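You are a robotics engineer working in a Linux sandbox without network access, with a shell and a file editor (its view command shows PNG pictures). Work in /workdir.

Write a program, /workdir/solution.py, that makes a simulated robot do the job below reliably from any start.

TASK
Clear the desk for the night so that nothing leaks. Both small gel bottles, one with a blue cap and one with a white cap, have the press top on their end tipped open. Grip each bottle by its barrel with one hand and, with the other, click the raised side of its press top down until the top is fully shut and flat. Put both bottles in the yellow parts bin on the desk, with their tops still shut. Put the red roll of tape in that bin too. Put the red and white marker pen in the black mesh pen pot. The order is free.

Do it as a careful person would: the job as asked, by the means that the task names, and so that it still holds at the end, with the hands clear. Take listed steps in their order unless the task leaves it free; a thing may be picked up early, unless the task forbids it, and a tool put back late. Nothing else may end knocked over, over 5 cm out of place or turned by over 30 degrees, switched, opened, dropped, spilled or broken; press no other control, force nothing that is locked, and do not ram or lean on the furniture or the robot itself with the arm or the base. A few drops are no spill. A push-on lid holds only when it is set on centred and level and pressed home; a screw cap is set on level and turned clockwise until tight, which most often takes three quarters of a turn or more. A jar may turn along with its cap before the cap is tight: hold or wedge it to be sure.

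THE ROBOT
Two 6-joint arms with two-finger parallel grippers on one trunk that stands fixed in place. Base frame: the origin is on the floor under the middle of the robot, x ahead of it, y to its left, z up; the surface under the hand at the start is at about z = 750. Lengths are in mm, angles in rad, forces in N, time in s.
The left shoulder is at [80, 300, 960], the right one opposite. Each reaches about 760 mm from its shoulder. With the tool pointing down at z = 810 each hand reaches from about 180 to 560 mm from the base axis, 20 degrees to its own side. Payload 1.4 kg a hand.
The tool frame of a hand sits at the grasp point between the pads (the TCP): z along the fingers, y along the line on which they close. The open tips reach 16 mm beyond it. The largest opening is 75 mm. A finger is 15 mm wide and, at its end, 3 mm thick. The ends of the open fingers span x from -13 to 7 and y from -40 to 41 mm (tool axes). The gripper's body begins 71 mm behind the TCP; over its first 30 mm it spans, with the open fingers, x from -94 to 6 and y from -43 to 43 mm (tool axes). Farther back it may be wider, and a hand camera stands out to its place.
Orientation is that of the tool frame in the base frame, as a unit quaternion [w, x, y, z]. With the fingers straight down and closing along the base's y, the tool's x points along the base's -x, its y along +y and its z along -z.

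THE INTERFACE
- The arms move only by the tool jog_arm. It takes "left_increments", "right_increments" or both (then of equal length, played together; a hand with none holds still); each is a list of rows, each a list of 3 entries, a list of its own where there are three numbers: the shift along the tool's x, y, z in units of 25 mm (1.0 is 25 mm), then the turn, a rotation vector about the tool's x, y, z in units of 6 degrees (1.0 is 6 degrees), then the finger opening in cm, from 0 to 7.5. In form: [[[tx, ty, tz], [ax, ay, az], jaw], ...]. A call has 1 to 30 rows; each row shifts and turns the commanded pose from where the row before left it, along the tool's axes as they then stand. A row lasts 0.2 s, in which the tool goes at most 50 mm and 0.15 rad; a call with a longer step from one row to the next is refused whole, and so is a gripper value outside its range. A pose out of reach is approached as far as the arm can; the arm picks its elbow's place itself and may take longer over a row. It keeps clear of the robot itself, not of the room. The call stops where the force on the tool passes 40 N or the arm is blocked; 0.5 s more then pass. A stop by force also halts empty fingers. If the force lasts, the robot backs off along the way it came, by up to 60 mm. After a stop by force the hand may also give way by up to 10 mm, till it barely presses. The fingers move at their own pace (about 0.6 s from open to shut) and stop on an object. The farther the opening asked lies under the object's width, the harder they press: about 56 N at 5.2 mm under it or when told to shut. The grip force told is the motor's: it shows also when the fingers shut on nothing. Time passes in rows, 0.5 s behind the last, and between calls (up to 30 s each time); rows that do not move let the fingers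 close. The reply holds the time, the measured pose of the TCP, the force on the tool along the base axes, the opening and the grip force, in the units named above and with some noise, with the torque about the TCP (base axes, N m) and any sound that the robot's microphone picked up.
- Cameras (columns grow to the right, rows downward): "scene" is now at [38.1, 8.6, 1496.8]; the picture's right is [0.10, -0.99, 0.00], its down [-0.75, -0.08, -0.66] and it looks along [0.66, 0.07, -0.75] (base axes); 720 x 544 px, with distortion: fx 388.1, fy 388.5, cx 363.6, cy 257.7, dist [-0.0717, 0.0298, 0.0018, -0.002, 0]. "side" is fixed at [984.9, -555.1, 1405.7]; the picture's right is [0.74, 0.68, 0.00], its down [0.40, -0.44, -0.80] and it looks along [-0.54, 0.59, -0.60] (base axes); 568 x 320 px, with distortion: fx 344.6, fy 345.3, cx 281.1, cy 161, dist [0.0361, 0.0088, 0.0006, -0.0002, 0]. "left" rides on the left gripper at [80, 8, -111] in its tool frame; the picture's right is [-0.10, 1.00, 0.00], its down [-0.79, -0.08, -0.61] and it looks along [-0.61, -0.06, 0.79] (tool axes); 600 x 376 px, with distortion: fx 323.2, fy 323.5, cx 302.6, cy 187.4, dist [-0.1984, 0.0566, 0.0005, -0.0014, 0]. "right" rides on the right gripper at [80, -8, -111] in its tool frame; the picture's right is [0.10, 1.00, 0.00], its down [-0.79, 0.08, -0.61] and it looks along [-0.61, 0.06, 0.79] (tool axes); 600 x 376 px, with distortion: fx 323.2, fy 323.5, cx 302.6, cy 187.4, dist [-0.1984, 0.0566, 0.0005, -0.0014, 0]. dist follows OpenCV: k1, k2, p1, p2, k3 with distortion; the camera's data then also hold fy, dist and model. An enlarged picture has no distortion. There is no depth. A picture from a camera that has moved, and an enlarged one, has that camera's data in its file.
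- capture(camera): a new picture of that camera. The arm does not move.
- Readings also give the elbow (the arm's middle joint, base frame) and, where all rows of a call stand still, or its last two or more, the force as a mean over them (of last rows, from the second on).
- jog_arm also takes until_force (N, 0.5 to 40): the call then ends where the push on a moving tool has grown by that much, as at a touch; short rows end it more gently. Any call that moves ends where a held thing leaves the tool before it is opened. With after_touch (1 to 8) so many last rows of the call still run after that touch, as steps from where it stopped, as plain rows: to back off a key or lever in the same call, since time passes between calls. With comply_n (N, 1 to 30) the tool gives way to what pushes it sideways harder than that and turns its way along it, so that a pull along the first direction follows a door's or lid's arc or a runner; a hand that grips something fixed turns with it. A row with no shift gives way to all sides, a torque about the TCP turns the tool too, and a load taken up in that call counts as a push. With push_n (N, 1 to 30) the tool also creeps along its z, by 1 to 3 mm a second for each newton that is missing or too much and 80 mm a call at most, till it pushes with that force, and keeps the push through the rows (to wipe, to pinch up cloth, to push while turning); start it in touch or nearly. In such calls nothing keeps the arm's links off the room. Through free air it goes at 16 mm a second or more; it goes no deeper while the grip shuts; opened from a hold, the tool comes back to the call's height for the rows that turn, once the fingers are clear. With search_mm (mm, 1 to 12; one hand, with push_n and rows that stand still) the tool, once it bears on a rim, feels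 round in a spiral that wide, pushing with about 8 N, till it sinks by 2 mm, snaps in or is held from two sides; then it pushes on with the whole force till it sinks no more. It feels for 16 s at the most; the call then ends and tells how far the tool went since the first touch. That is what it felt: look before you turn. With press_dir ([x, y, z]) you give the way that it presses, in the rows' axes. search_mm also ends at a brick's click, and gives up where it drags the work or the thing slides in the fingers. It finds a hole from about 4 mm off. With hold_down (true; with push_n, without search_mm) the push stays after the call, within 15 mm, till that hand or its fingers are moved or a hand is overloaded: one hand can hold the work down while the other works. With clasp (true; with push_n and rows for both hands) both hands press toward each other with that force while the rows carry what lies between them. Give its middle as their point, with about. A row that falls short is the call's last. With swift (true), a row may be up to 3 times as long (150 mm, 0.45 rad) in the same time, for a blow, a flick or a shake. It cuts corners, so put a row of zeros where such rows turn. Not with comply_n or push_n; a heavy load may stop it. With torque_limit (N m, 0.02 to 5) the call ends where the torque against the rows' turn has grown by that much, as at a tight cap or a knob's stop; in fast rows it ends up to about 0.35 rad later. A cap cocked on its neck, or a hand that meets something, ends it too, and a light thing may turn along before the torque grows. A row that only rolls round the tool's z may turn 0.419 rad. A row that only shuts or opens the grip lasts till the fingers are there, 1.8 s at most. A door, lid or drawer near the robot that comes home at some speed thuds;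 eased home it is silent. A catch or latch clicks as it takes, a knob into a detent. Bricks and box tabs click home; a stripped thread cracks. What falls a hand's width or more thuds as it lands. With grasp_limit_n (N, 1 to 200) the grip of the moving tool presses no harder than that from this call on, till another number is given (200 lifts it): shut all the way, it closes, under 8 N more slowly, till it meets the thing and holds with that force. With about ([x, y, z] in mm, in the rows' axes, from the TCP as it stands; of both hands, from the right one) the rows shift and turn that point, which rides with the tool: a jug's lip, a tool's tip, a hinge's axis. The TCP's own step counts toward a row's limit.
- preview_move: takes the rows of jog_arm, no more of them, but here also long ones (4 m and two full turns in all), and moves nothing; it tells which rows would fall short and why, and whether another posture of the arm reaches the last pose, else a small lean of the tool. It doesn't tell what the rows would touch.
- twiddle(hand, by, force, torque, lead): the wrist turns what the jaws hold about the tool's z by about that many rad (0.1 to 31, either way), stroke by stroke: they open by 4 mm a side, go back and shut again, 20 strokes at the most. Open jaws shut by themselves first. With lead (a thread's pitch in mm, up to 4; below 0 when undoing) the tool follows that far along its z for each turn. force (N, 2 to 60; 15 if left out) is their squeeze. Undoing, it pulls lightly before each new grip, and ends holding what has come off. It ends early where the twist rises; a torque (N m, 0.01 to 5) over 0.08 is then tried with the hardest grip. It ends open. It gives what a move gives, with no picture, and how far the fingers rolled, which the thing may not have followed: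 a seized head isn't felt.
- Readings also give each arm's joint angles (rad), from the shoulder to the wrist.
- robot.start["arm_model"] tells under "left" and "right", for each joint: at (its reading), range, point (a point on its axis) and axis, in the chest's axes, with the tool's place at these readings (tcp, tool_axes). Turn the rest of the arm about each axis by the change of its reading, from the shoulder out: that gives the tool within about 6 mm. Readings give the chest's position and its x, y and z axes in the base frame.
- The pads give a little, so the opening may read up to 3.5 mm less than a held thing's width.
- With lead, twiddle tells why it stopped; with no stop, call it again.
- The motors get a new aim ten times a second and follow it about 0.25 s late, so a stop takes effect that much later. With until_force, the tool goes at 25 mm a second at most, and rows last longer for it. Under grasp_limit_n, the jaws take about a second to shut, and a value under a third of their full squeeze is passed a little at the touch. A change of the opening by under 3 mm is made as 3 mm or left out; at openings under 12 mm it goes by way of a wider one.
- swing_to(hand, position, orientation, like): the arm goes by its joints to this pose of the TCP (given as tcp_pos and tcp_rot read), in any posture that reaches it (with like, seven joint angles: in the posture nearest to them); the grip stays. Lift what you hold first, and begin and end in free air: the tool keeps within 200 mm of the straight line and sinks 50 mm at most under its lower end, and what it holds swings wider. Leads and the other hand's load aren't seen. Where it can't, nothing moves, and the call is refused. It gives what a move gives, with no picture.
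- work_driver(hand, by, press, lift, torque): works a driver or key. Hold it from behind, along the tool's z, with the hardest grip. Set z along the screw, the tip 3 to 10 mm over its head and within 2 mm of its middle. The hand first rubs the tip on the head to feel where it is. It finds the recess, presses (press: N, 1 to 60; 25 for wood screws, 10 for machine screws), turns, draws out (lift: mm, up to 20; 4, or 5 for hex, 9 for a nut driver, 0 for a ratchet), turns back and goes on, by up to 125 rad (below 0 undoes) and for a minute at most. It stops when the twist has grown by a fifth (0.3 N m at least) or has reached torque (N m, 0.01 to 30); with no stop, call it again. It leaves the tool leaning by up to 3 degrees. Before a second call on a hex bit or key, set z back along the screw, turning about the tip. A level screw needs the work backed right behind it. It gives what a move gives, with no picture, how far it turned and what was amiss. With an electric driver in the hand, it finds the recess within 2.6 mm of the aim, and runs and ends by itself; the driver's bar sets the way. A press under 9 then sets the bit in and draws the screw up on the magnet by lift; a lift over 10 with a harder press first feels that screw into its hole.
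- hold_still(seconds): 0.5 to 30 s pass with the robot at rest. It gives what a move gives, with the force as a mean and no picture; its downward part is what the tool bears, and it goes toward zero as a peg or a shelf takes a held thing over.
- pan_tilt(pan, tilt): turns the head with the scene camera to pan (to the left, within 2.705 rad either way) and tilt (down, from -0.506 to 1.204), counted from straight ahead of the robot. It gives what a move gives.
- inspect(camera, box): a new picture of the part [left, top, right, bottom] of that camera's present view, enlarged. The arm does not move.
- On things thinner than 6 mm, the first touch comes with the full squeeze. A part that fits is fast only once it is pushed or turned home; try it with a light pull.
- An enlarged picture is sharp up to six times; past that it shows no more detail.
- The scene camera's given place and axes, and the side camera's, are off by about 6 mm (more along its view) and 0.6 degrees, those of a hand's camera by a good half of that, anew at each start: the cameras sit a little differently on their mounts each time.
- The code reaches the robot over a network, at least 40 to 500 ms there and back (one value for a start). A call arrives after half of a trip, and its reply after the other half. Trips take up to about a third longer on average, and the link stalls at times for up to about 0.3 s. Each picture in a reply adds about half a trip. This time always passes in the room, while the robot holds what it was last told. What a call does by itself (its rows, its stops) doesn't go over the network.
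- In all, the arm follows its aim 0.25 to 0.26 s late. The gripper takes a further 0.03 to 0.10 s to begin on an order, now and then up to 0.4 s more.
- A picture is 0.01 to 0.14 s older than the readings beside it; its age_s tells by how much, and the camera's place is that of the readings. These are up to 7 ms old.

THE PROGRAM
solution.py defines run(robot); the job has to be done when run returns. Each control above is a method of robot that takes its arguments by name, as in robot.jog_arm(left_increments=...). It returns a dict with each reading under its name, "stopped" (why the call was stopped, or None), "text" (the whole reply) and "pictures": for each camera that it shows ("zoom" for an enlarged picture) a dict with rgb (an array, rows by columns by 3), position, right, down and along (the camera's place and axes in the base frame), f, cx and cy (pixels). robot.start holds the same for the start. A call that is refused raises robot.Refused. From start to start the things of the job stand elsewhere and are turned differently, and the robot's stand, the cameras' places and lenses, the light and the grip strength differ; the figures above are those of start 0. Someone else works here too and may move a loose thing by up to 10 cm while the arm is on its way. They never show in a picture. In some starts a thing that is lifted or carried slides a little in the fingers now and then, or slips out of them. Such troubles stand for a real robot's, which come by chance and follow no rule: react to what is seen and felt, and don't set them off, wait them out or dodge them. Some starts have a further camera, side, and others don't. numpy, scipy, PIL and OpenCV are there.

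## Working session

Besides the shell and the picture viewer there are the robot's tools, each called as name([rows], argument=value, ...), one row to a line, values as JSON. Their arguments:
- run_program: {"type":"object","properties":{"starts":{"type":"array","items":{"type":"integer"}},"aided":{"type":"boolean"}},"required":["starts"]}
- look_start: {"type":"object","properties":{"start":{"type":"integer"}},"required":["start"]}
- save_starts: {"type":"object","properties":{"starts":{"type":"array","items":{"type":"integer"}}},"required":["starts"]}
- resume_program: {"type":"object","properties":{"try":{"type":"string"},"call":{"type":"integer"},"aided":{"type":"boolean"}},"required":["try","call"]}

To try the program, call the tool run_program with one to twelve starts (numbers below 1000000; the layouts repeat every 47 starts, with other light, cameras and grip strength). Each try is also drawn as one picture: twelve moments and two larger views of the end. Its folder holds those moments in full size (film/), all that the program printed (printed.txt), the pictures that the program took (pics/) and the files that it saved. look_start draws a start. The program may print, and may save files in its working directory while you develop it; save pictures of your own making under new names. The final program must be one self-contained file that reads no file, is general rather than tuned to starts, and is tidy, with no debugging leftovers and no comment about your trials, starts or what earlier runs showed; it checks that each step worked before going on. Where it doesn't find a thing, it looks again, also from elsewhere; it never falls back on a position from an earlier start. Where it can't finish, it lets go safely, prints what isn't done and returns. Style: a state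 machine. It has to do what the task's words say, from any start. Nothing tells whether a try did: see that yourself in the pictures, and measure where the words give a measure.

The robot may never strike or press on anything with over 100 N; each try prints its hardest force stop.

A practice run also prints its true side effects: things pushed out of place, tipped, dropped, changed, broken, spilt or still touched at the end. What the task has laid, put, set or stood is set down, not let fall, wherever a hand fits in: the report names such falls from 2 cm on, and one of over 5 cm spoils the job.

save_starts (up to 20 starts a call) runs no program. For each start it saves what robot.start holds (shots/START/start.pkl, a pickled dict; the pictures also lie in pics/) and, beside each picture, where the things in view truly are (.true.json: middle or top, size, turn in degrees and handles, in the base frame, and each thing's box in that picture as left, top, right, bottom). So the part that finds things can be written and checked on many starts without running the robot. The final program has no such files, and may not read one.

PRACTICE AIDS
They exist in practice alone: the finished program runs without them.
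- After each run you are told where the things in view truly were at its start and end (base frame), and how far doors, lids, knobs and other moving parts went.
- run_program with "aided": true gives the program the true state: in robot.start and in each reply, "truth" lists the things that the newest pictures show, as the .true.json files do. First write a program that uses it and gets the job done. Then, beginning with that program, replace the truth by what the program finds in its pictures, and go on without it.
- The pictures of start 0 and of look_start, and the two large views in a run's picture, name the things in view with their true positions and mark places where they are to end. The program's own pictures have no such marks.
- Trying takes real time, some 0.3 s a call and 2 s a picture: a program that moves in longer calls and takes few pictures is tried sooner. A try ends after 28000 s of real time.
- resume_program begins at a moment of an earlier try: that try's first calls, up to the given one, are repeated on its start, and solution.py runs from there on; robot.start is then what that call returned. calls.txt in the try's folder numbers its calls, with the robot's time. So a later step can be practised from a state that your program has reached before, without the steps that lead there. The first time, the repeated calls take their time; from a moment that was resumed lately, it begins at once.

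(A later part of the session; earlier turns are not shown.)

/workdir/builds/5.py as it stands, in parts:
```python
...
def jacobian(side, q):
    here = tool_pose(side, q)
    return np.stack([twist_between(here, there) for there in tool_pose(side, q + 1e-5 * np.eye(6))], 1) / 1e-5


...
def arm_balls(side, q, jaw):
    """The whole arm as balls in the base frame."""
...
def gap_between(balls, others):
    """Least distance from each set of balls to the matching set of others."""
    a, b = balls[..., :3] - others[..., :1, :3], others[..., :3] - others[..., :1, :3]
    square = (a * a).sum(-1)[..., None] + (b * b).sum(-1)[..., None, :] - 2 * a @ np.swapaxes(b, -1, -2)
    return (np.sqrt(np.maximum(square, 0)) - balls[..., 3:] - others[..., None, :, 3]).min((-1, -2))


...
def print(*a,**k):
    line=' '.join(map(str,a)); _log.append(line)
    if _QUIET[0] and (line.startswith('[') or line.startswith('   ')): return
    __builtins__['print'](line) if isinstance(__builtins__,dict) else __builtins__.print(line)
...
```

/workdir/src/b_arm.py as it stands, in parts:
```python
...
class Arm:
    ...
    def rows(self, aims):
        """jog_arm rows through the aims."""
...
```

View /workdir/view/m.png

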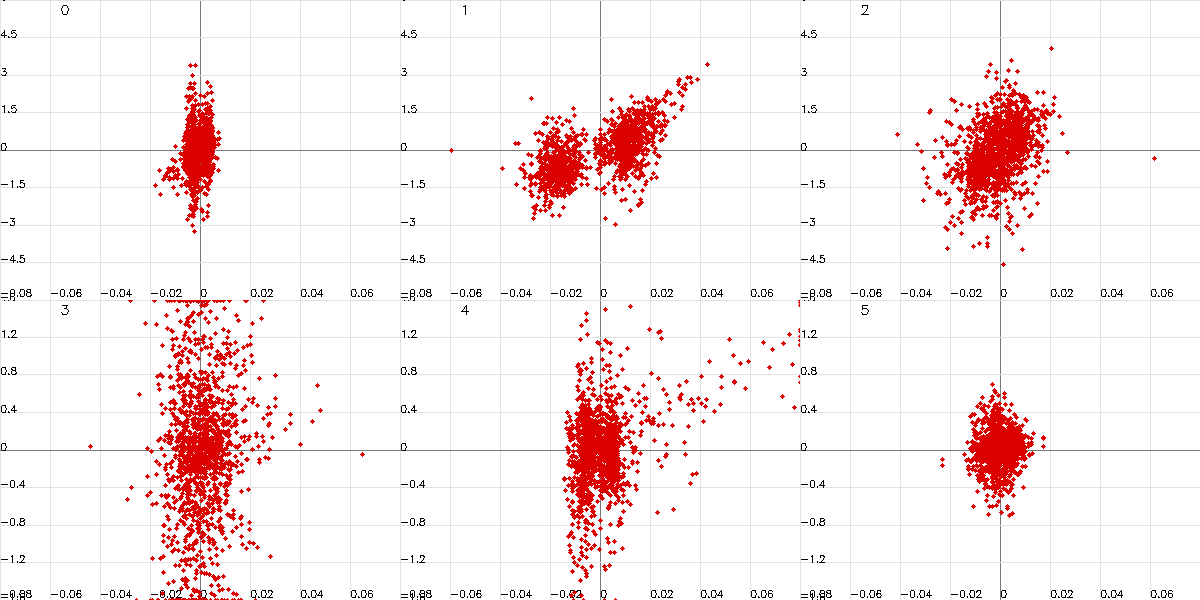

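```bash
cd /workdir && cat > dev/k2.py <<'E'
exec(open('/workdir/dev/lib.py').read())
def load(d):
    f=open(d+'/rec.pkl','rb'); out=[]
    while 1:
        try: out.append(pickle.load(f))
        except EOFError: return out
A=[];B=[];rows=[]
for d in ['runs/022_start8','runs/022_start7','runs/022_start6']:
    for n,kw,rep in load(d):
        if n!='swing_to' or isinstance(rep,str): continue
        s=kw['hand']; aim=np.delete(kw['like'],2); q=np.delete(rep[s+'_joint angles'],2)
        dz=kw['position'][2]-rep[s+'_tcp_pos'][2]
        if dz>-12 or rep[s+'_grip_width']>3: continue
        J=jacobian(s,q); w=np.r_[rep[s+'_force'],1000*np.array(rep[s+'_ft_torque'])]
        M=-np.linalg.inv(J.T)*(aim-q)*1000
        W=np.array([1,1,1,1/100,1/100,1/100])
        A.append(M*W[:,None]); B.append(w*W); rows.append((d[-1],s,1000*(aim-q),w*W))
A=np.array(A);B=np.array(B); print(len(A))
K=np.linalg.lstsq(A.reshape(-1,6),B.ravel(),rcond=None)[0]; print(K, np.std(B-A@K,0), np.std(B,0))
for K in ([80,80,80,10,10,10],[80,80,80,40,10,10],[80,80,80,40,40,10],[80,80,80,16,16,16]):
    print(K,np.sqrt(np.mean((B-A@np.array(K))**2,0)))
for r,a in list(zip(rows,A))[::4]: print(*r,a@np.array([80,80,80,10,10,10]))
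E
OMP_NUM_THREADS=1 python3 dev/k2.py
```

```text
82
[63.9 10.6  3.6 -2.6  3.3  1.7] [3.7 2.  2.  0.8 1.3 1.2] [3.7 2.  2.5 0.6 0.6 0.5]
[80, 80, 80, 10, 10, 10] [ 6.7  3.6  1.1  6.5  7.1 12.6]
[80, 80, 80, 40, 10, 10] [ 7.5  4.2  2.5 10.  11.3 17.1]
[80, 80, 80, 40, 40, 10] [ 7.4  3.9  2.5 24.5  8.9 14.6]
[80, 80, 80, 16, 16, 16] [ 6.8  3.7  1.1  7.4  7.4 13. ]
8 left [-3.9 15.6  7.5 14.1 37.5 -4.6] [ 0.2 -0.5  3.9  0.2  0.5  0.7] [-1.6 -0.7  4.2  2.6 -1.2  2.4]
8 left [-14.7  34.9  19.   45.2 125.7  -6.3] [-3.3 -2.  10.1  0.6 -0.3  1.1] [-3.2 -3.   9.2  2.6 -2.4  3.9]
8 left [-14.7  33.1  18.2  34.  106.8  -4.7] [-2.9 -2.1  8.9  0.1  0.5  0.7] [-2.9 -2.9  9.   4.8 -1.6  2.9]
8 left [-11.   21.5  12.6  30.   84.4   0.8] [ 0.5 -1.8  4.8 -0.1 -0.5  0.1] [-1.8 -2.1  5.6  1.4 -1.2  1.2]
8 left [-7.8 19.7  8.  14.2 72.9 -1. ] [-0.3 -0.2  3.4 -0.8 -1.  -0.3] [-2.4 -1.4  5.1  1.1 -2.2  3. ]
8 left [-8.8 23.6  7.4 15.5 75.8  0.8] [-4.7 -2.7  5.8  0.6 -0.8  0.4] [-3.6 -1.5  6.   1.9 -3.9  5.2]
8 left [-7.1 25.8  4.7  8.1 69.2 -1.2] [-4.3 -1.   5.9  1.   0.4  0.9] [-4.8 -0.8  6.7  3.  -5.1  7.5]
8 left [-3.7 20.  11.9 23.5 40.8 -8.7] [-1.7 -0.9  4.9  0.7 -0.3  0.4] [-0.9 -1.1  5.3  3.9 -1.7  2.1]
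8 left [-7.2 24.8  4.3  5.6 59.5 -1.9] [-5.7  0.1  4.2 -0.4 -0.6  0. ] [-4.9 -0.5  5.3  1.  -6.1  7.9]
8 left [-6.3 10.2 11.5 10.8 41.3 -1.5] [ 1.2 -1.4  2.5  0.5 -0.6  0.3] [ 1.2 -1.6  2.8  2.   2.6 -3.1]
7 right [ 1.  13.5 16.9  8.8 45.9 -4.6] [ 2.4  0.8  2.8  0.9 -0.3 -0.2] [ 4.8  1.1  3.2 -2.2  6.5  9.9]
7 right [ 1.4 25.1 15.5 12.5 40.5 -1.5] [1.2 0.4 3.4 0.5 0.7 0.2] [ 0.3 -0.   4.8 -2.  -0.6 -0.2]
6 right [ 0.7 31.7  9.4 10.8 26.7 -1.9] [ 4.3  2.6  3.2 -0.9  0.6 -0.2] [ -7.   -4.4   3.9   4.6  -8.9 -12.4]
6 right [-0.1 19.4 14.9  8.9 26.1 -0.7] [ 3.3  1.1  2.9 -0.6  0.2 -0.2] [ 4.7  2.5  3.6 -8.9  7.4 10.6]
6 right [-4.1 26.4 12.1 26.3 15.4 -3. ] [-2.6  0.1  1.9  0.7  0.2  0.2] [-3.  -1.1  3.4  0.  -4.4 -5.9]
6 right [-1.5 14.7  7.3  7.1 21.9  1.2] [ 0.3 -0.4  2.2 -0.7 -0.3 -0.4] [-0.5 -0.4  2.2 -1.1 -0.   0.3]
6 right [ 0.3 19.3  8.7  0.  16.9  1.1] [-1.5 -1.1  2.7 -0.3  0.3 -0.2] [-0.8 -0.9  3.  -2.7 -0.2 -0. ]
6 right [-1.2 21.1  4.9 -6.5  0.3 -2.7] [ 1.4  0.6  1.6 -0.4  0.5  0.1] [ -5.   -2.6   3.2  -1.7  -4.9 -10.4]
6 right [-2.7 12.9 16.6  6.9 31.8  0.8] [-4.4 -3.   2.7 -0.5 -0.3 -0.6] [ 10.7   5.2   2.6 -13.   10.9  27.8]
6 right [ -1.8  21.1   9.7 -12.9  19.9  -1.5] [-2.4 -0.5  1.3 -0.9  0.5 -1.2] [ 0.3 -0.3  3.6 -7.   1.1  4. ]
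6 right [-1.  21.   5.6  2.7  4.3 -0.6] [ 0.6  0.3  2.1 -1.   0.5 -0.9] [ -5.5  -2.7   3.    0.4  -5.8 -12.3]
```

```bash
cd /workdir && cat > dev/k3.py <<'E'
exec(open('/workdir/dev/lib.py').read())
def load(d):
    f=open(d+'/rec.pkl','rb'); out=[]
    while 1:
        try: out.append(pickle.load(f))
        except EOFError: return out
np.set_printoptions(precision=3)
R=load('runs/022_start6')
for i,(n,kw,rep) in enumerate(R):
    if isinstance(rep,str):
        last=R[i-1]; s=kw['hand']; o='left' if s=='right' else 'right'
        if s+'_tcp_pos' not in last[2]: print(i,'after pic'); continue
        aim=np.delete(kw['like'],2); qo=np.delete(last[2][o+'_joint angles'],2)
        g=gap_between(arm_balls(s,aim,0),arm_balls(o,qo,25)); g0=gap_between(arm_balls(s,np.delete(last[1]['like'],2),0),arm_balls(o,qo,25))
        print(i,s,aim,np.round(np.array(kw['position'])-last[2][s+'_tcp_pos'],1),'gap %.1f (last ok %.1f)'%(g,g0), np.round(last[2][s+'_tcp_pos']),np.round(last[2][o+'_tcp_pos']))
print(R[0][2]['arm_model']['right'])
R=load('runs/022_start8')
for i in (173,189,207,467):
    n,kw,rep=R[i]; s=kw['hand']; o='left' if s=='right' else 'right'; aim=np.delete(kw['like'],2); qo=np.delete(rep[o+'_joint angles'],2)
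    print(i,aim,gap_between(arm_balls(s,aim,0),arm_balls(o,qo,25)))
E
OMP_NUM_THREADS=1 python3 dev/k3.py; python3 dev/p2.py runs/022_start6 382 398 blue
```

```text
172 right [0.582 1.221 0.797 0.649 1.017 1.787] [ -3.   -8.4 -33.5] gap 1.6 (last ok 2.8) [506. 148. 865.] [493. 155. 816.]
396 right [0.609 1.223 0.814 0.607 0.995 1.786] [ -6.2  -8.4 -34.3] gap 4.4 (last ok 7.4) [497. 163. 865.] [485. 169. 813.]
457 right [0.607 1.237 0.776 0.636 1.008 1.779] [ -2.3  -9.6 -32.8] gap 3.6 (last ok 3.7) [496. 164. 864.] [485. 168. 813.]
516 right [0.604 1.234 0.796 0.636 1.016 1.778] [ -2.2 -13.1 -40.1] gap 4.7 (last ok 13.1) [495. 163. 865.] [486. 167. 815.]
604 right [0.599 1.219 0.814 0.639 1.024 1.77 ] [  1.9 -11.5 -35.7] gap 4.3 (last ok 2.3) [492. 157. 862.] [484. 163. 815.]
659 right [0.559 1.264 0.82  0.494 0.759 1.786] [ -1.1  -3.3 -19.6] gap 2.3 (last ok 4.1) [496. 152. 864.] [486. 159. 814.]
718 right [0.556 1.303 0.772 0.548 0.768 1.77 ] [ -0.   -6.6 -32.9] gap 2.9 (last ok 6.4) [494. 153. 863.] [484. 160. 814.]
776 right [0.553 1.314 0.75  0.559 0.776 1.766] [  2.3  -6.6 -33.5] gap 2.4 (last ok 8.4) [495. 152. 863.] [484. 159. 815.]
834 right [0.55  1.315 0.736 0.568 0.756 1.776] [  5.3  -6.5 -28.1] gap 1.4 (last ok 11.8) [493. 152. 864.] [484. 159. 814.]
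889 right [0.552 1.259 0.801 0.537 0.729 1.788] [ -0.2  -4.5 -13.2] gap 5.4 (last ok 19.1) [494. 150. 866.] [483. 156. 815.]
939 right [0.553 1.257 0.784 0.552 0.719 1.781] [  1.4  -3.  -11.2] gap 7.7 (last ok 10.4) [491. 150. 871.] [482. 156. 817.]
995 right [0.556 1.274 0.763 0.564 0.718 1.767] [ -2.1   0.5 -10.6] gap 6.0 (last ok 17.9) [493. 149. 866.] [483. 155. 816.]
1053 right [0.556 1.264 0.798 0.523 0.723 1.777] [ -0.    1.1 -11.2] gap 5.4 (last ok 10.1) [492. 148. 864.] [482. 157. 816.]
1115 right [0.553 1.301 0.745 0.567 0.745 1.76 ] [  4.4  -3.2 -20.9] gap 3.3 (last ok 1.7) [491. 150. 863.] [482. 157. 817.]
{'at': [-0.00367, 0.46792, 0.0, 1.62857, 1.04685, 1.5769, -0.00489], 'range': [[-2.58309, 3.01942], [-1.53589, 2.05949], [0.0, 0.0], [0.03491, 3.05433], [-1.53589, 1.53589], [0.03491, 3.10669], [-2.05949, 2.05949]], 'point': [[60.0, -300.0, -40.9], [80.0, -300.0, 0.0], [80.0, -300.0, 0.0], [199.1, -300.5, 235.6], [441.1, -301.4, 164.6], [480.5, -301.6, 90.5], [440.9, -301.6, 55.3]], 'axis': [[0.0, 0.0, 1.0], [0.0037, 1.0, 0.0], [0.0, 0.0, 0.0], [0.0037, 1.0, 0.0], [0.0037, 1.0, 0.0], [-1.0, 0.0037, 0.0016], [-0.0017, -0.0061, -1.0]], 'slides': [False, False, False, False, False, False, False], 'tcp': [396.7, -302.5, -75.6], 'tool_axes': [[-1.0, -0.0012, 0.0017], [-0.0012, 1.0, -0.0061], [-0.0017, -0.0061, -1.0]]}
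173 [0.259 0.332 2.4   0.134 0.979 1.738] 11.459609615489768
189 [0.251 0.34  2.396 0.147 0.991 1.743] 10.023069268934147
207 [0.262 0.323 2.406 0.14  1.003 1.746] 10.804377074275868
467 [0.316 0.444 2.15  0.397 1.003 1.765] 14.206146294674486
382 jog_a left [484.7 168.9 813.2] aim-read  [1.2 0.9 1.6] 20.0 [489.0, 167.0, 795.0] -74.0  
383 jog_a right [494.8 165.2 906.3] aim-read  [-13.8  -7.7   0.8] 20.0 [489.0, 167.0, 795.0] -74.0  
384 swing right [496.5 164.8 908.4] aim-read [ 1.  -1.3 15.1] [ 5.2  3.4 -1.9] 20.0 [489.0, 167.0, 795.0] -74.0  
385 swing right [498.3 164.6 904.2] aim-read [ 2.2 -1.3  5. ] [13.   9.9 -0.7] 20.0 [489.0, 167.0, 795.0] -74.0  
386 inspect 20.0 [489.0, 167.0, 795.0] -74.0
387 swing right [496.5 163.5 882.2] aim-read [ -1.5  -1.7 -12.4] [-6.8 -3.9  1.6] 20.0 [489.0, 167.0, 795.0] -74.0  
388 swing right [493.2 162.9 878.6] aim-read [0.8 1.1 9.8] [-0.3 -0.4 -1.4] 20.0 [489.0, 167.0, 795.0] -74.0  
389 swing right [496.9 163.8 878.6] aim-read [ 0.3 -1.1 -9.3] [-8.8 -5.6  1.1] 20.0 [489.0, 167.0, 795.0] -74.0  
390 swing right [493.1 160.6 868. ] aim-read [-0.7 -1.6 -7.3] [-5.2 -3.3  1.2] 20.0 [489.0, 167.0, 795.0] -74.0  
391 swing right [495.7 163.2 865.6] aim-read [ 1.6  0.1 -6.4] [-8.1 -4.7  2. ] 19.8 [489.0, 167.0, 795.0] -74.0  
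392 swing right [496.6 163.9 866.1] aim-read [  0.8  -0.6 -10.1] [-3.6 -3.1  2. ] 19.8 [489.0, 167.0, 795.0] -74.0  
393 swing right [497.1 163.1 866.6] aim-read [ 0.3 -1.4 -0.3] [1.3 0.9 0.7] 19.8 [489.0, 167.0, 795.0] -74.0  
394 swing right [495.8 164.6 866.4] aim-read [ 0.  -2.3 -1.8] [ 3.9  2.2 -0.5] 19.7 [489.0, 167.0, 795.0] -74.0  
395 swing right [496.6 163.1 865.1] aim-read [ -4.3  -8.2 -25. ] [-2.6  0.1  1.9] 19.6 [489.0, 167.0, 794.0] -74.0  
396 swing_to it found no way there; nothing moved [490.44631307761966, 154.65925463553722, 830.815492949767]
397 swing right [496.1 163.9 866.4] aim-read [ 0.3 -1.  -1.8] [-2.5 -1.8  0.2] 19.6 [489.0, 167.0, 794.0] -74.0  
```

```bash
cd /workdir
cat dev/sub.py; cat src/e_world.py
```

```text
def sub(f,*pairs):
    s=open('/workdir/src/'+f).read()
    for a,b in zip(pairs[::2],pairs[1::2]):
        if isinstance(a,tuple): i=s.index(a[0]); a=s[i:s.index(a[1],i+1) if a[1] else None]
        assert s.count(a)==1,(f,a,s.count(a))
        s=s.replace(a,b)
    open('/workdir/src/'+f,'w').write(s)


# -------------------------------------------------------------- world model

ARM_SLOTS = {"left": slice(0, 15), "right": slice(15, 30)}
SCENE_SLOT = slice(30, 36)
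ERRORS = SCENE_SLOT.stop
ARM_DOUBT = np.array([0.014, 0.016, 0.022, 0.04, 0.04, 0.055, 1.5, 1.5, 2.0])
ARM_DRIFT = np.array([0.0007, 0.001, 0.0015, 0.002, 0.002, 0.003, 0.3, 0.3, 0.4])
MOUNT_DOUBT = np.array([2.5, 2.5, 4.0, 0.008, 0.006, 0.006])
MODEL_DOUBT = {"bottle": 0.6, "tape": 0.6, "marker": 0.7, "pot": 1.2, "bin": 2.0}
WIDTH = {"bottle": 23.0, "tape": 62.0, "marker": 60.0, "pot": 80.0, "bin": 160.0}
SWEEP_STEP = {"bottle": 3.0, "tape": 4.0, "marker": 4.0, "pot": 3.5, "bin": 8.0}
EDGE_ROOM = {"bottle": 12.0, "tape": 20.0, "marker": 35.0, "pot": 25.0, "bin": 40.0}
SURPRISE = 25.0
CLEARLY = 0.6
YAWS = np.radians(np.arange(0, 360, 10))
WORK_AREA = np.array([650.0, 0.0, DESK]), 490.0


def resting(kind, yaw, place, tip=0, ground=DESK):
    """Pose(s) at rest; a bottle lies on its back where tip is -1, and on its front where it is 1."""
    height = ground + np.where(tip, LYING_HEIGHT, REST_HEIGHT[kind])
    return frame(place * np.array([1, 1, 0]) + np.multiply.outer(height, UP),
                 spin("z", yaw) @ spin("x", np.multiply(tip, np.pi / 2)))


def tip_of(kind, pose):
    return int(np.sign(pose[2, 1])) if kind == "bottle" and pose[2, 2] < 0.7 else 0


class Thing:
    """One of the things that the task names."""

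    def __init__(self, name, slot):
        self.name, self.kind, self.slot = name, name.split()[-1], slot
        self.pose = self.home = self.inside = self.hold = self.grip = None
        self.held = self.seen = self.missed = self.doubted = self.touched = self.shut = False
        self.votes = np.zeros(len(YAWS))
        self.missed_at, self.read_from = [], []
        self.handled = self.readings = self.searches = self.false_alarms = 0

    @property
    def tip(self):
        return tip_of(self.kind, self.pose)

    @property
    def is_container(self):
        return self.kind in MOUTHS

    @property
    def is_round(self):
        """Whether its outline stays the same when it is turned on the desk."""
        return self.kind not in ("marker", "bin") and not self.tip

    def parts_at(self, pose):
        """The parts by whose outlines it is known; a lying bottle also shows one of its labels."""
        upper = {-1: ["front label"], 0: [], 1: ["back label"]}[tip_of(self.kind, pose)]
        return [(LABELS[colour][0], colour) for colour in upper] + OUTLINES[self.name]

    def postures(self):
        """The ways in which it may rest; a bottle that was found before may have fallen over since."""
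        postures = [resting(self.kind, YAWS if self.kind in ("marker", "bin") else np.zeros(1), 0)]
        if self.kind == "bottle" and self.home is not None:
            postures += [resting(self.kind, YAWS, 0, tip) for tip in (-1, 1)]
        return np.concatenate(postures)

    def misses(self, pose):
        """How often a hand has found nothing at about this pose."""
        return sum(np.linalg.norm(pose[:3, 3] - place) < 20 for place in self.missed_at)

    def vote(self, votes):
        """Add evidence on how a bottle is turned, and turn its pose to where most of it points."""
        self.votes = self.votes + votes
        best = self.votes.argmax()
        self.votes = np.roll(self.votes, -best)
        self.pose = self.pose @ frame(rotation=spin("z", YAWS[best]))

    def certainty(self, apart=1.0):
        """By how much a bottle's turn leads all turns that differ from it by over that angle."""
        return self.votes[0] - self.votes[np.abs(wrap(YAWS)) > apart].max()


class World:
    """Where the things are and how far off the arms' and cameras' readings are, in one Kalman filter."""

    def __init__(self, robot):
        self.errors = np.zeros(ERRORS)
        self.arms = {side: Arm(robot, side, self.errors[slot]) for side, slot in ARM_SLOTS.items()}
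        self.arms["left"].other, self.arms["right"].other = self.arms["right"], self.arms["left"]
        self.things = {name: Thing(name, slice(ERRORS + 3 * i, ERRORS + 3 * i + 3)) for i, name in enumerate(OUTLINES)}
        doubt = [ARM_DOUBT, MOUNT_DOUBT] * 2 + [2 * MOUNT_DOUBT, np.ones(3 * len(OUTLINES))]
        self.covariance = np.diag(np.concatenate(doubt) ** 2)
        self.clutter = np.full(MAP_CELLS, ROOMY + 60)
        self.inland = np.zeros(MAP_CELLS)

    def standing(self):
        return [thing for thing in self.things.values() if thing.pose is not None and not thing.held]

    def on_desk(self):
        return [thing for thing in self.standing() if not thing.inside]

    def put(self, thing, pose, doubt, turn_doubt):
        """Give a thing a new pose, taking along what lies in it, and trust it by so much less."""
        for other in self.things.values():
            if other.inside is thing and other.pose is not None and thing.pose is not None:
                self.put(other, pose @ inverse(thing.pose) @ other.pose, doubt, turn_doubt)
        thing.pose = pose
        self.covariance[thing.slot, thing.slot] += np.diag([doubt, doubt, turn_doubt]) ** 2

    def set_down(self, thing, pose, container):
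        """Note that a thing was let go at this pose."""
        thing.held, thing.inside = False, container
        if not (container and container.kind == "pot"):
            ground = CONTAINER_FLOOR if container else DESK
            pose = resting(thing.kind, yaw_of(pose), pose[:3, 3], tip_of(thing.kind, pose), ground)
        self.put(thing, pose, 8.0 if container else 3.0, 0.05)

    @staticmethod
    def lose(thing):
        thing.pose = thing.inside = None
        thing.held, thing.searches = False, 0

    def doubt_arm(self, arm, doubt):
        slot = ARM_SLOTS[arm.side]
        self.covariance[slot, slot][:9, :9] += np.diag(doubt ** 2)

    # ---- the desk

    def settle(self, view):
        """Note where the things belong. The desk surely spans the ground between them; the rest is clutter or wood."""
        if not self.standing():
            return
        for thing in self.standing():
            thing.home = thing.pose
        feet = np.vstack([moved_balls(thing.pose, BALLS[thing.kind]) for thing in self.standing()])
        spanned = np.zeros(MAP_CELLS, np.uint8)
        cv2.fillConvexPoly(spanned, cv2.convexHull(np.stack(map_cells(feet)[::-1], 1).astype(np.int32)), 1)
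        self.inland = map_distance(spanned) - map_distance(1 - spanned)
        rest = view.without([carry(thing.pose, 1.15 * corners_of(thing.kind)) for thing in self.standing()])
        pixels = view.project(map_points())
        odd = (rest.shows(pixels) & (view.sample(view.colours["wood"], pixels) < 0.3)).astype(np.uint8)
        self.clutter = map_distance(1 - cv2.morphologyEx(odd, cv2.MORPH_OPEN, np.ones((3, 3))))

    def off_desk(self, kind, poses):
        return barrier(EDGE_ROOM[kind] - self.inland[map_cells(poses[..., :3, 3])], 5)

    # ---- cameras

    def camera_pose(self, view, errors):
        if view.camera == "scene":
            return view.read @ nudged(np.eye(4), errors[SCENE_SLOT])
        arm, errors = self.arms[view.camera], errors[ARM_SLOTS[view.camera]]
        true, read = tool_pose(arm.side, np.array([view.joints + errors[:6], view.joints]))
        return shifted(true, arm.base_shift(errors)) @ inverse(read) @ view.read @ nudged(np.eye(4), errors[9:])

    def prepare(self, view):
        """Place the view's camera as well as is known, and find how it depends on the errors."""
        view.pose = self.camera_pose(view, self.errors)
        view.slopes = np.zeros((6, len(self.covariance)))
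        for i in range(ERRORS)[ARM_SLOTS.get(view.camera, SCENE_SLOT)]:
            nearby = self.camera_pose(view, self.errors + 1e-5 * np.eye(ERRORS)[i])
            view.slopes[:, i] = twist_between(view.pose, nearby) / 1e-5

    def view(self, picture, camera):
        """Make a view of a new picture, with the robot and its loads masked."""
        view = View(picture, camera, self.arms[camera].read if camera in self.arms else None)
        self.prepare(view)
        for side, arm in self.arms.items():
            grow = 2.0 if side == camera else 9.0
            for sign in (1, -1):
                for profile in zip(FINGER_PROFILE, FINGER_PROFILE[1:]):
                    view.cover(carry(arm.pose, finger(sign, arm.width, profile, grow)))
            view.cover(carry(arm.pose, block((4, -94), (-70, 70), (-48, -100))))
            if side != camera:
                for *centre, radius in arm.balls(arm.q, arm.width):
                    view.cover(centre + discs((radius + grow, 0), count=10) @ view.pose[:3, :3].T)
            if arm.load:
                view.cover(carry(arm.pose @ arm.load.grip, corners_of(arm.load.kind)))
        return view

    def hand_view(self, arm):
        """The lens of a hand's camera at the place where the hand is now."""
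        view = copy.copy(arm.lens)
        view.joints, view.read = arm.read, tool_pose(arm.side, arm.read) @ arm.mount
        view.pose = self.camera_pose(view, self.errors)
        return view

    def apparent(self, view, point, slot=None):
        """How the pose at which something at a point shows depends on the filter's state."""
        shift, turn = view.slopes[:3], view.slopes[3:]
        slopes = -np.vstack([shift + np.cross(turn.T, point - view.pose[:3, 3]).T, turn])
        if slot:
            slopes[[0, 1, 5], slot] = np.eye(3)
        return slopes

    def hidden(self, thing, points, ways):
        """Whether other things stand in the way, looking from each of a thing's points."""
        rays = points[:, None] + ways[:, None] * np.arange(6, 190, 5)[:, None]
        balls = np.c_[rays.reshape(-1, 3), np.zeros(rays[..., 0].size)]
        hidden = np.zeros(len(points), bool)
        for other in self.standing():
            if other is not thing:
                hidden |= distance_to(PRISMS[other.kind], other.pose, balls).reshape(len(points), -1).min(1) < 2
        return hidden

    def in_sight(self, view, thing):
        """A test of which of a thing's points are hidden neither by the robot nor by other things."""
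        return lambda points, pixels: (view.shows(pixels) & (view.depth(points) > 40)
                                       & ~self.hidden(thing, points, unit(view.pose[:3, 3] - points)))

    # ---- measuring

    def measure(self, view, thing, expected, start, covariance):
        """Fit a thing's outline; the fit also gets its slopes and the doubt in the model."""
        slopes = self.apparent(view, expected[:3, 3], thing.slot)
        ray = expected[:3, 3] - view.pose[:3, 3]
        doubt = np.diag(np.repeat([MODEL_DOUBT[thing.kind], 0.025], 3) ** 2)
        doubt[:3, :3] += (0.015 + 2.5 / WIDTH[thing.kind] / view.scale(expected[:3, 3])) ** 2 * np.outer(ray, ray)
        leeway = slopes @ covariance @ slopes.T + 2 * doubt
        fit = Fit(view, thing.parts_at(expected), expected, start, leeway, self.in_sight(view, thing),
                  SWEEP_STEP[thing.kind] + 2)
        if fit.quality > 0:
            if thing.kind != "bin":
                axis = expected[:3, 0 if thing.kind == "marker" else 2]
                doubt[3:, 3:] += 100 * np.outer(axis, axis)
            fit.slopes, fit.noise = slopes, fit.noise + doubt
        return fit

    def measure_fingers(self, view):
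        """Fit the outline of a hand's own fingertips, which tells how its camera is mounted."""
        arm = self.arms[view.camera]
        pose = arm.pose_at(view.joints + arm.offsets)
        slopes = self.apparent(view, pose[:3, 3])
        slopes[:, ARM_SLOTS[arm.side]][:, :9] = 0
        doubt = np.diag(np.repeat([0.6, 0.03], 3) ** 2)
        bare = copy.copy(view)
        bare.open = np.ones_like(view.open)
        parts = [(finger(sign, arm.width, ends), "dark") for sign in (1, -1) for ends in zip(FINGER_ENDS, FINGER_ENDS[1:])]
        fit = Fit(bare, parts, pose, pose, slopes @ self.covariance @ slopes.T + doubt / 4,
                  lambda points, pixels: carry(inverse(pose), points)[:, 2] > FINGER_ENDS[-1][0] + 4, 6.0)
        if fit.quality > 0:
            fit.slopes, fit.noise = slopes, fit.noise + doubt
        return fit

    def weigh(self, fits):
        """The correction that the fits ask for and the covariance after it, leaving out those that disagree."""
        fits = dict(fits)
        while fits:
            slopes = np.vstack([fit.slopes for fit in fits.values()])
            twists = np.concatenate([fit.twist for fit in fits.values()])
            weight = np.linalg.inv(slopes @ self.covariance @ slopes.T + block_diag(*[fit.noise for fit in fits.values()]))
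            pull = weight @ twists
            blocks = [slice(i, i + 6) for i in range(0, len(pull), 6)]
            surprise = [pull[i] @ np.linalg.solve(weight[i, i], pull[i]) for i in blocks]
            if max(surprise) < SURPRISE:
                spread = self.covariance @ slopes.T
                return fits, spread @ pull, self.covariance - spread @ weight @ spread.T
            del fits[list(fits)[int(np.argmax(surprise))]]
        return fits, np.zeros(len(self.covariance)), self.covariance

    def correct(self, view, correction, covariance):
        self.errors += correction[:ERRORS]
        self.covariance = (covariance + covariance.T) / 2
        for thing in self.standing():
            x, y, yaw = correction[thing.slot]
            thing.pose = nudged(thing.pose, np.array([x, y, 0, 0, 0, 0 if thing.is_round else yaw]))
        self.prepare(view)

    def observe(self, view, fingers=False):
        """Update all that a view shows; each thing is marked as seen, missed or neither."""
        if view.camera in self.arms:
            self.doubt_arm(self.arms[view.camera], ARM_DRIFT)
        self.prepare(view)
        own = {"fingers": self.measure_fingers(view)} if fingers else {}
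        correction, fits = np.zeros(len(self.covariance)), {}
        for first in (True, False):
            for thing in self.standing():
                slopes = self.apparent(view, thing.pose[:3, 3], thing.slot)
                start = nudged(thing.pose, slopes @ correction)
                doubt = np.sqrt(np.trace(slopes[:2] @ self.covariance @ slopes[:2].T))
                if first and doubt > 3:
                    found = sweep(view, thing.parts_at, [shifted(start, -start[:3, 3] * [1, 1, 0])], start[:3, 3],
                                  min(2.5 * doubt, 90), SWEEP_STEP[thing.kind])
                    start = found[0][1] if found else start
                if first or thing not in used:
                    fits[thing] = self.measure(view, thing, thing.pose, start, self.covariance)
            used, correction, covariance = self.weigh({key: fit for key, fit in {**own, **fits}.items() if fit.matches})
        self.correct(view, correction, covariance)
        for thing in self.things.values():
            thing.seen = thing in used
            thing.missed = thing in fits and not thing.seen and fits[thing].telling
            if thing.seen and thing.kind == "bottle" and not thing.tip:
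                thing.vote(self.read_labels(view, thing, thing.pose))
        return fits, used

    def read_labels(self, view, bottle, pose):
        return label_votes(view, pose @ frame(rotation=spin("z", YAWS)), self.in_sight(view, bottle))

    def find(self, view, thing, centre, radius):
        """Search a view for a thing whose place is in doubt; tells whether it is there."""
        covariance = self.covariance.copy()
        covariance[thing.slot, thing.slot] += np.diag([8.0, 8.0, 0.2]) ** 2
        best, best_merit = None, 0.0
        self.prepare(view)
        view = view.without([carry(other.pose, points) for other in self.standing() for points, _ in
                             other.parts_at(other.pose) if other is not thing and not other.is_container])
        for score, pose in sweep(view, thing.parts_at, thing.postures(), centre, radius, SWEEP_STEP[thing.kind])[:6]:
            if thing.misses(pose) > 1 and thing.searches < 2 and not thing.is_container:
                continue
            fit = self.measure(view, thing, pose, pose, covariance)
            if fit.quality > CLEARLY and fit.share > 0.5:
                merit = score + fit.quality
                if thing.kind == "bottle":
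                    merit += 2 * self.read_labels(view, thing, fit.pose).max()
                if merit > best_merit:
                    best, best_merit = (pose, fit), merit
        if best is None:
            return False
        self.put(thing, best[0], 30.0, 0.3)
        self.correct(view, *self.weigh({thing: best[1]})[1:])
        thing.votes, thing.readings = np.zeros(len(YAWS)), 0
        container = self.things["bin"]
        if not thing.is_container and container.pose is not None and (
                np.abs((inverse(container.pose) @ thing.pose)[:2, 3]) < MOUTHS["bin"].max(0)[:2]).all():
            self.set_down(thing, thing.pose, container)
        return True

    @staticmethod
    def glimpse(view, thing, container):
        """Whether a patch of the thing's colour shows in the mouth of a container."""
        outside = view.without([carry(container.pose, MOUTHS[container.kind])])
        pixels = ((view.open - outside.open) * view.colours[OUTLINES[thing.name][0][1]] > 0.6).sum()
        return pixels > 80 * view.scale(container.pose[:3, 3]) ** 2
```

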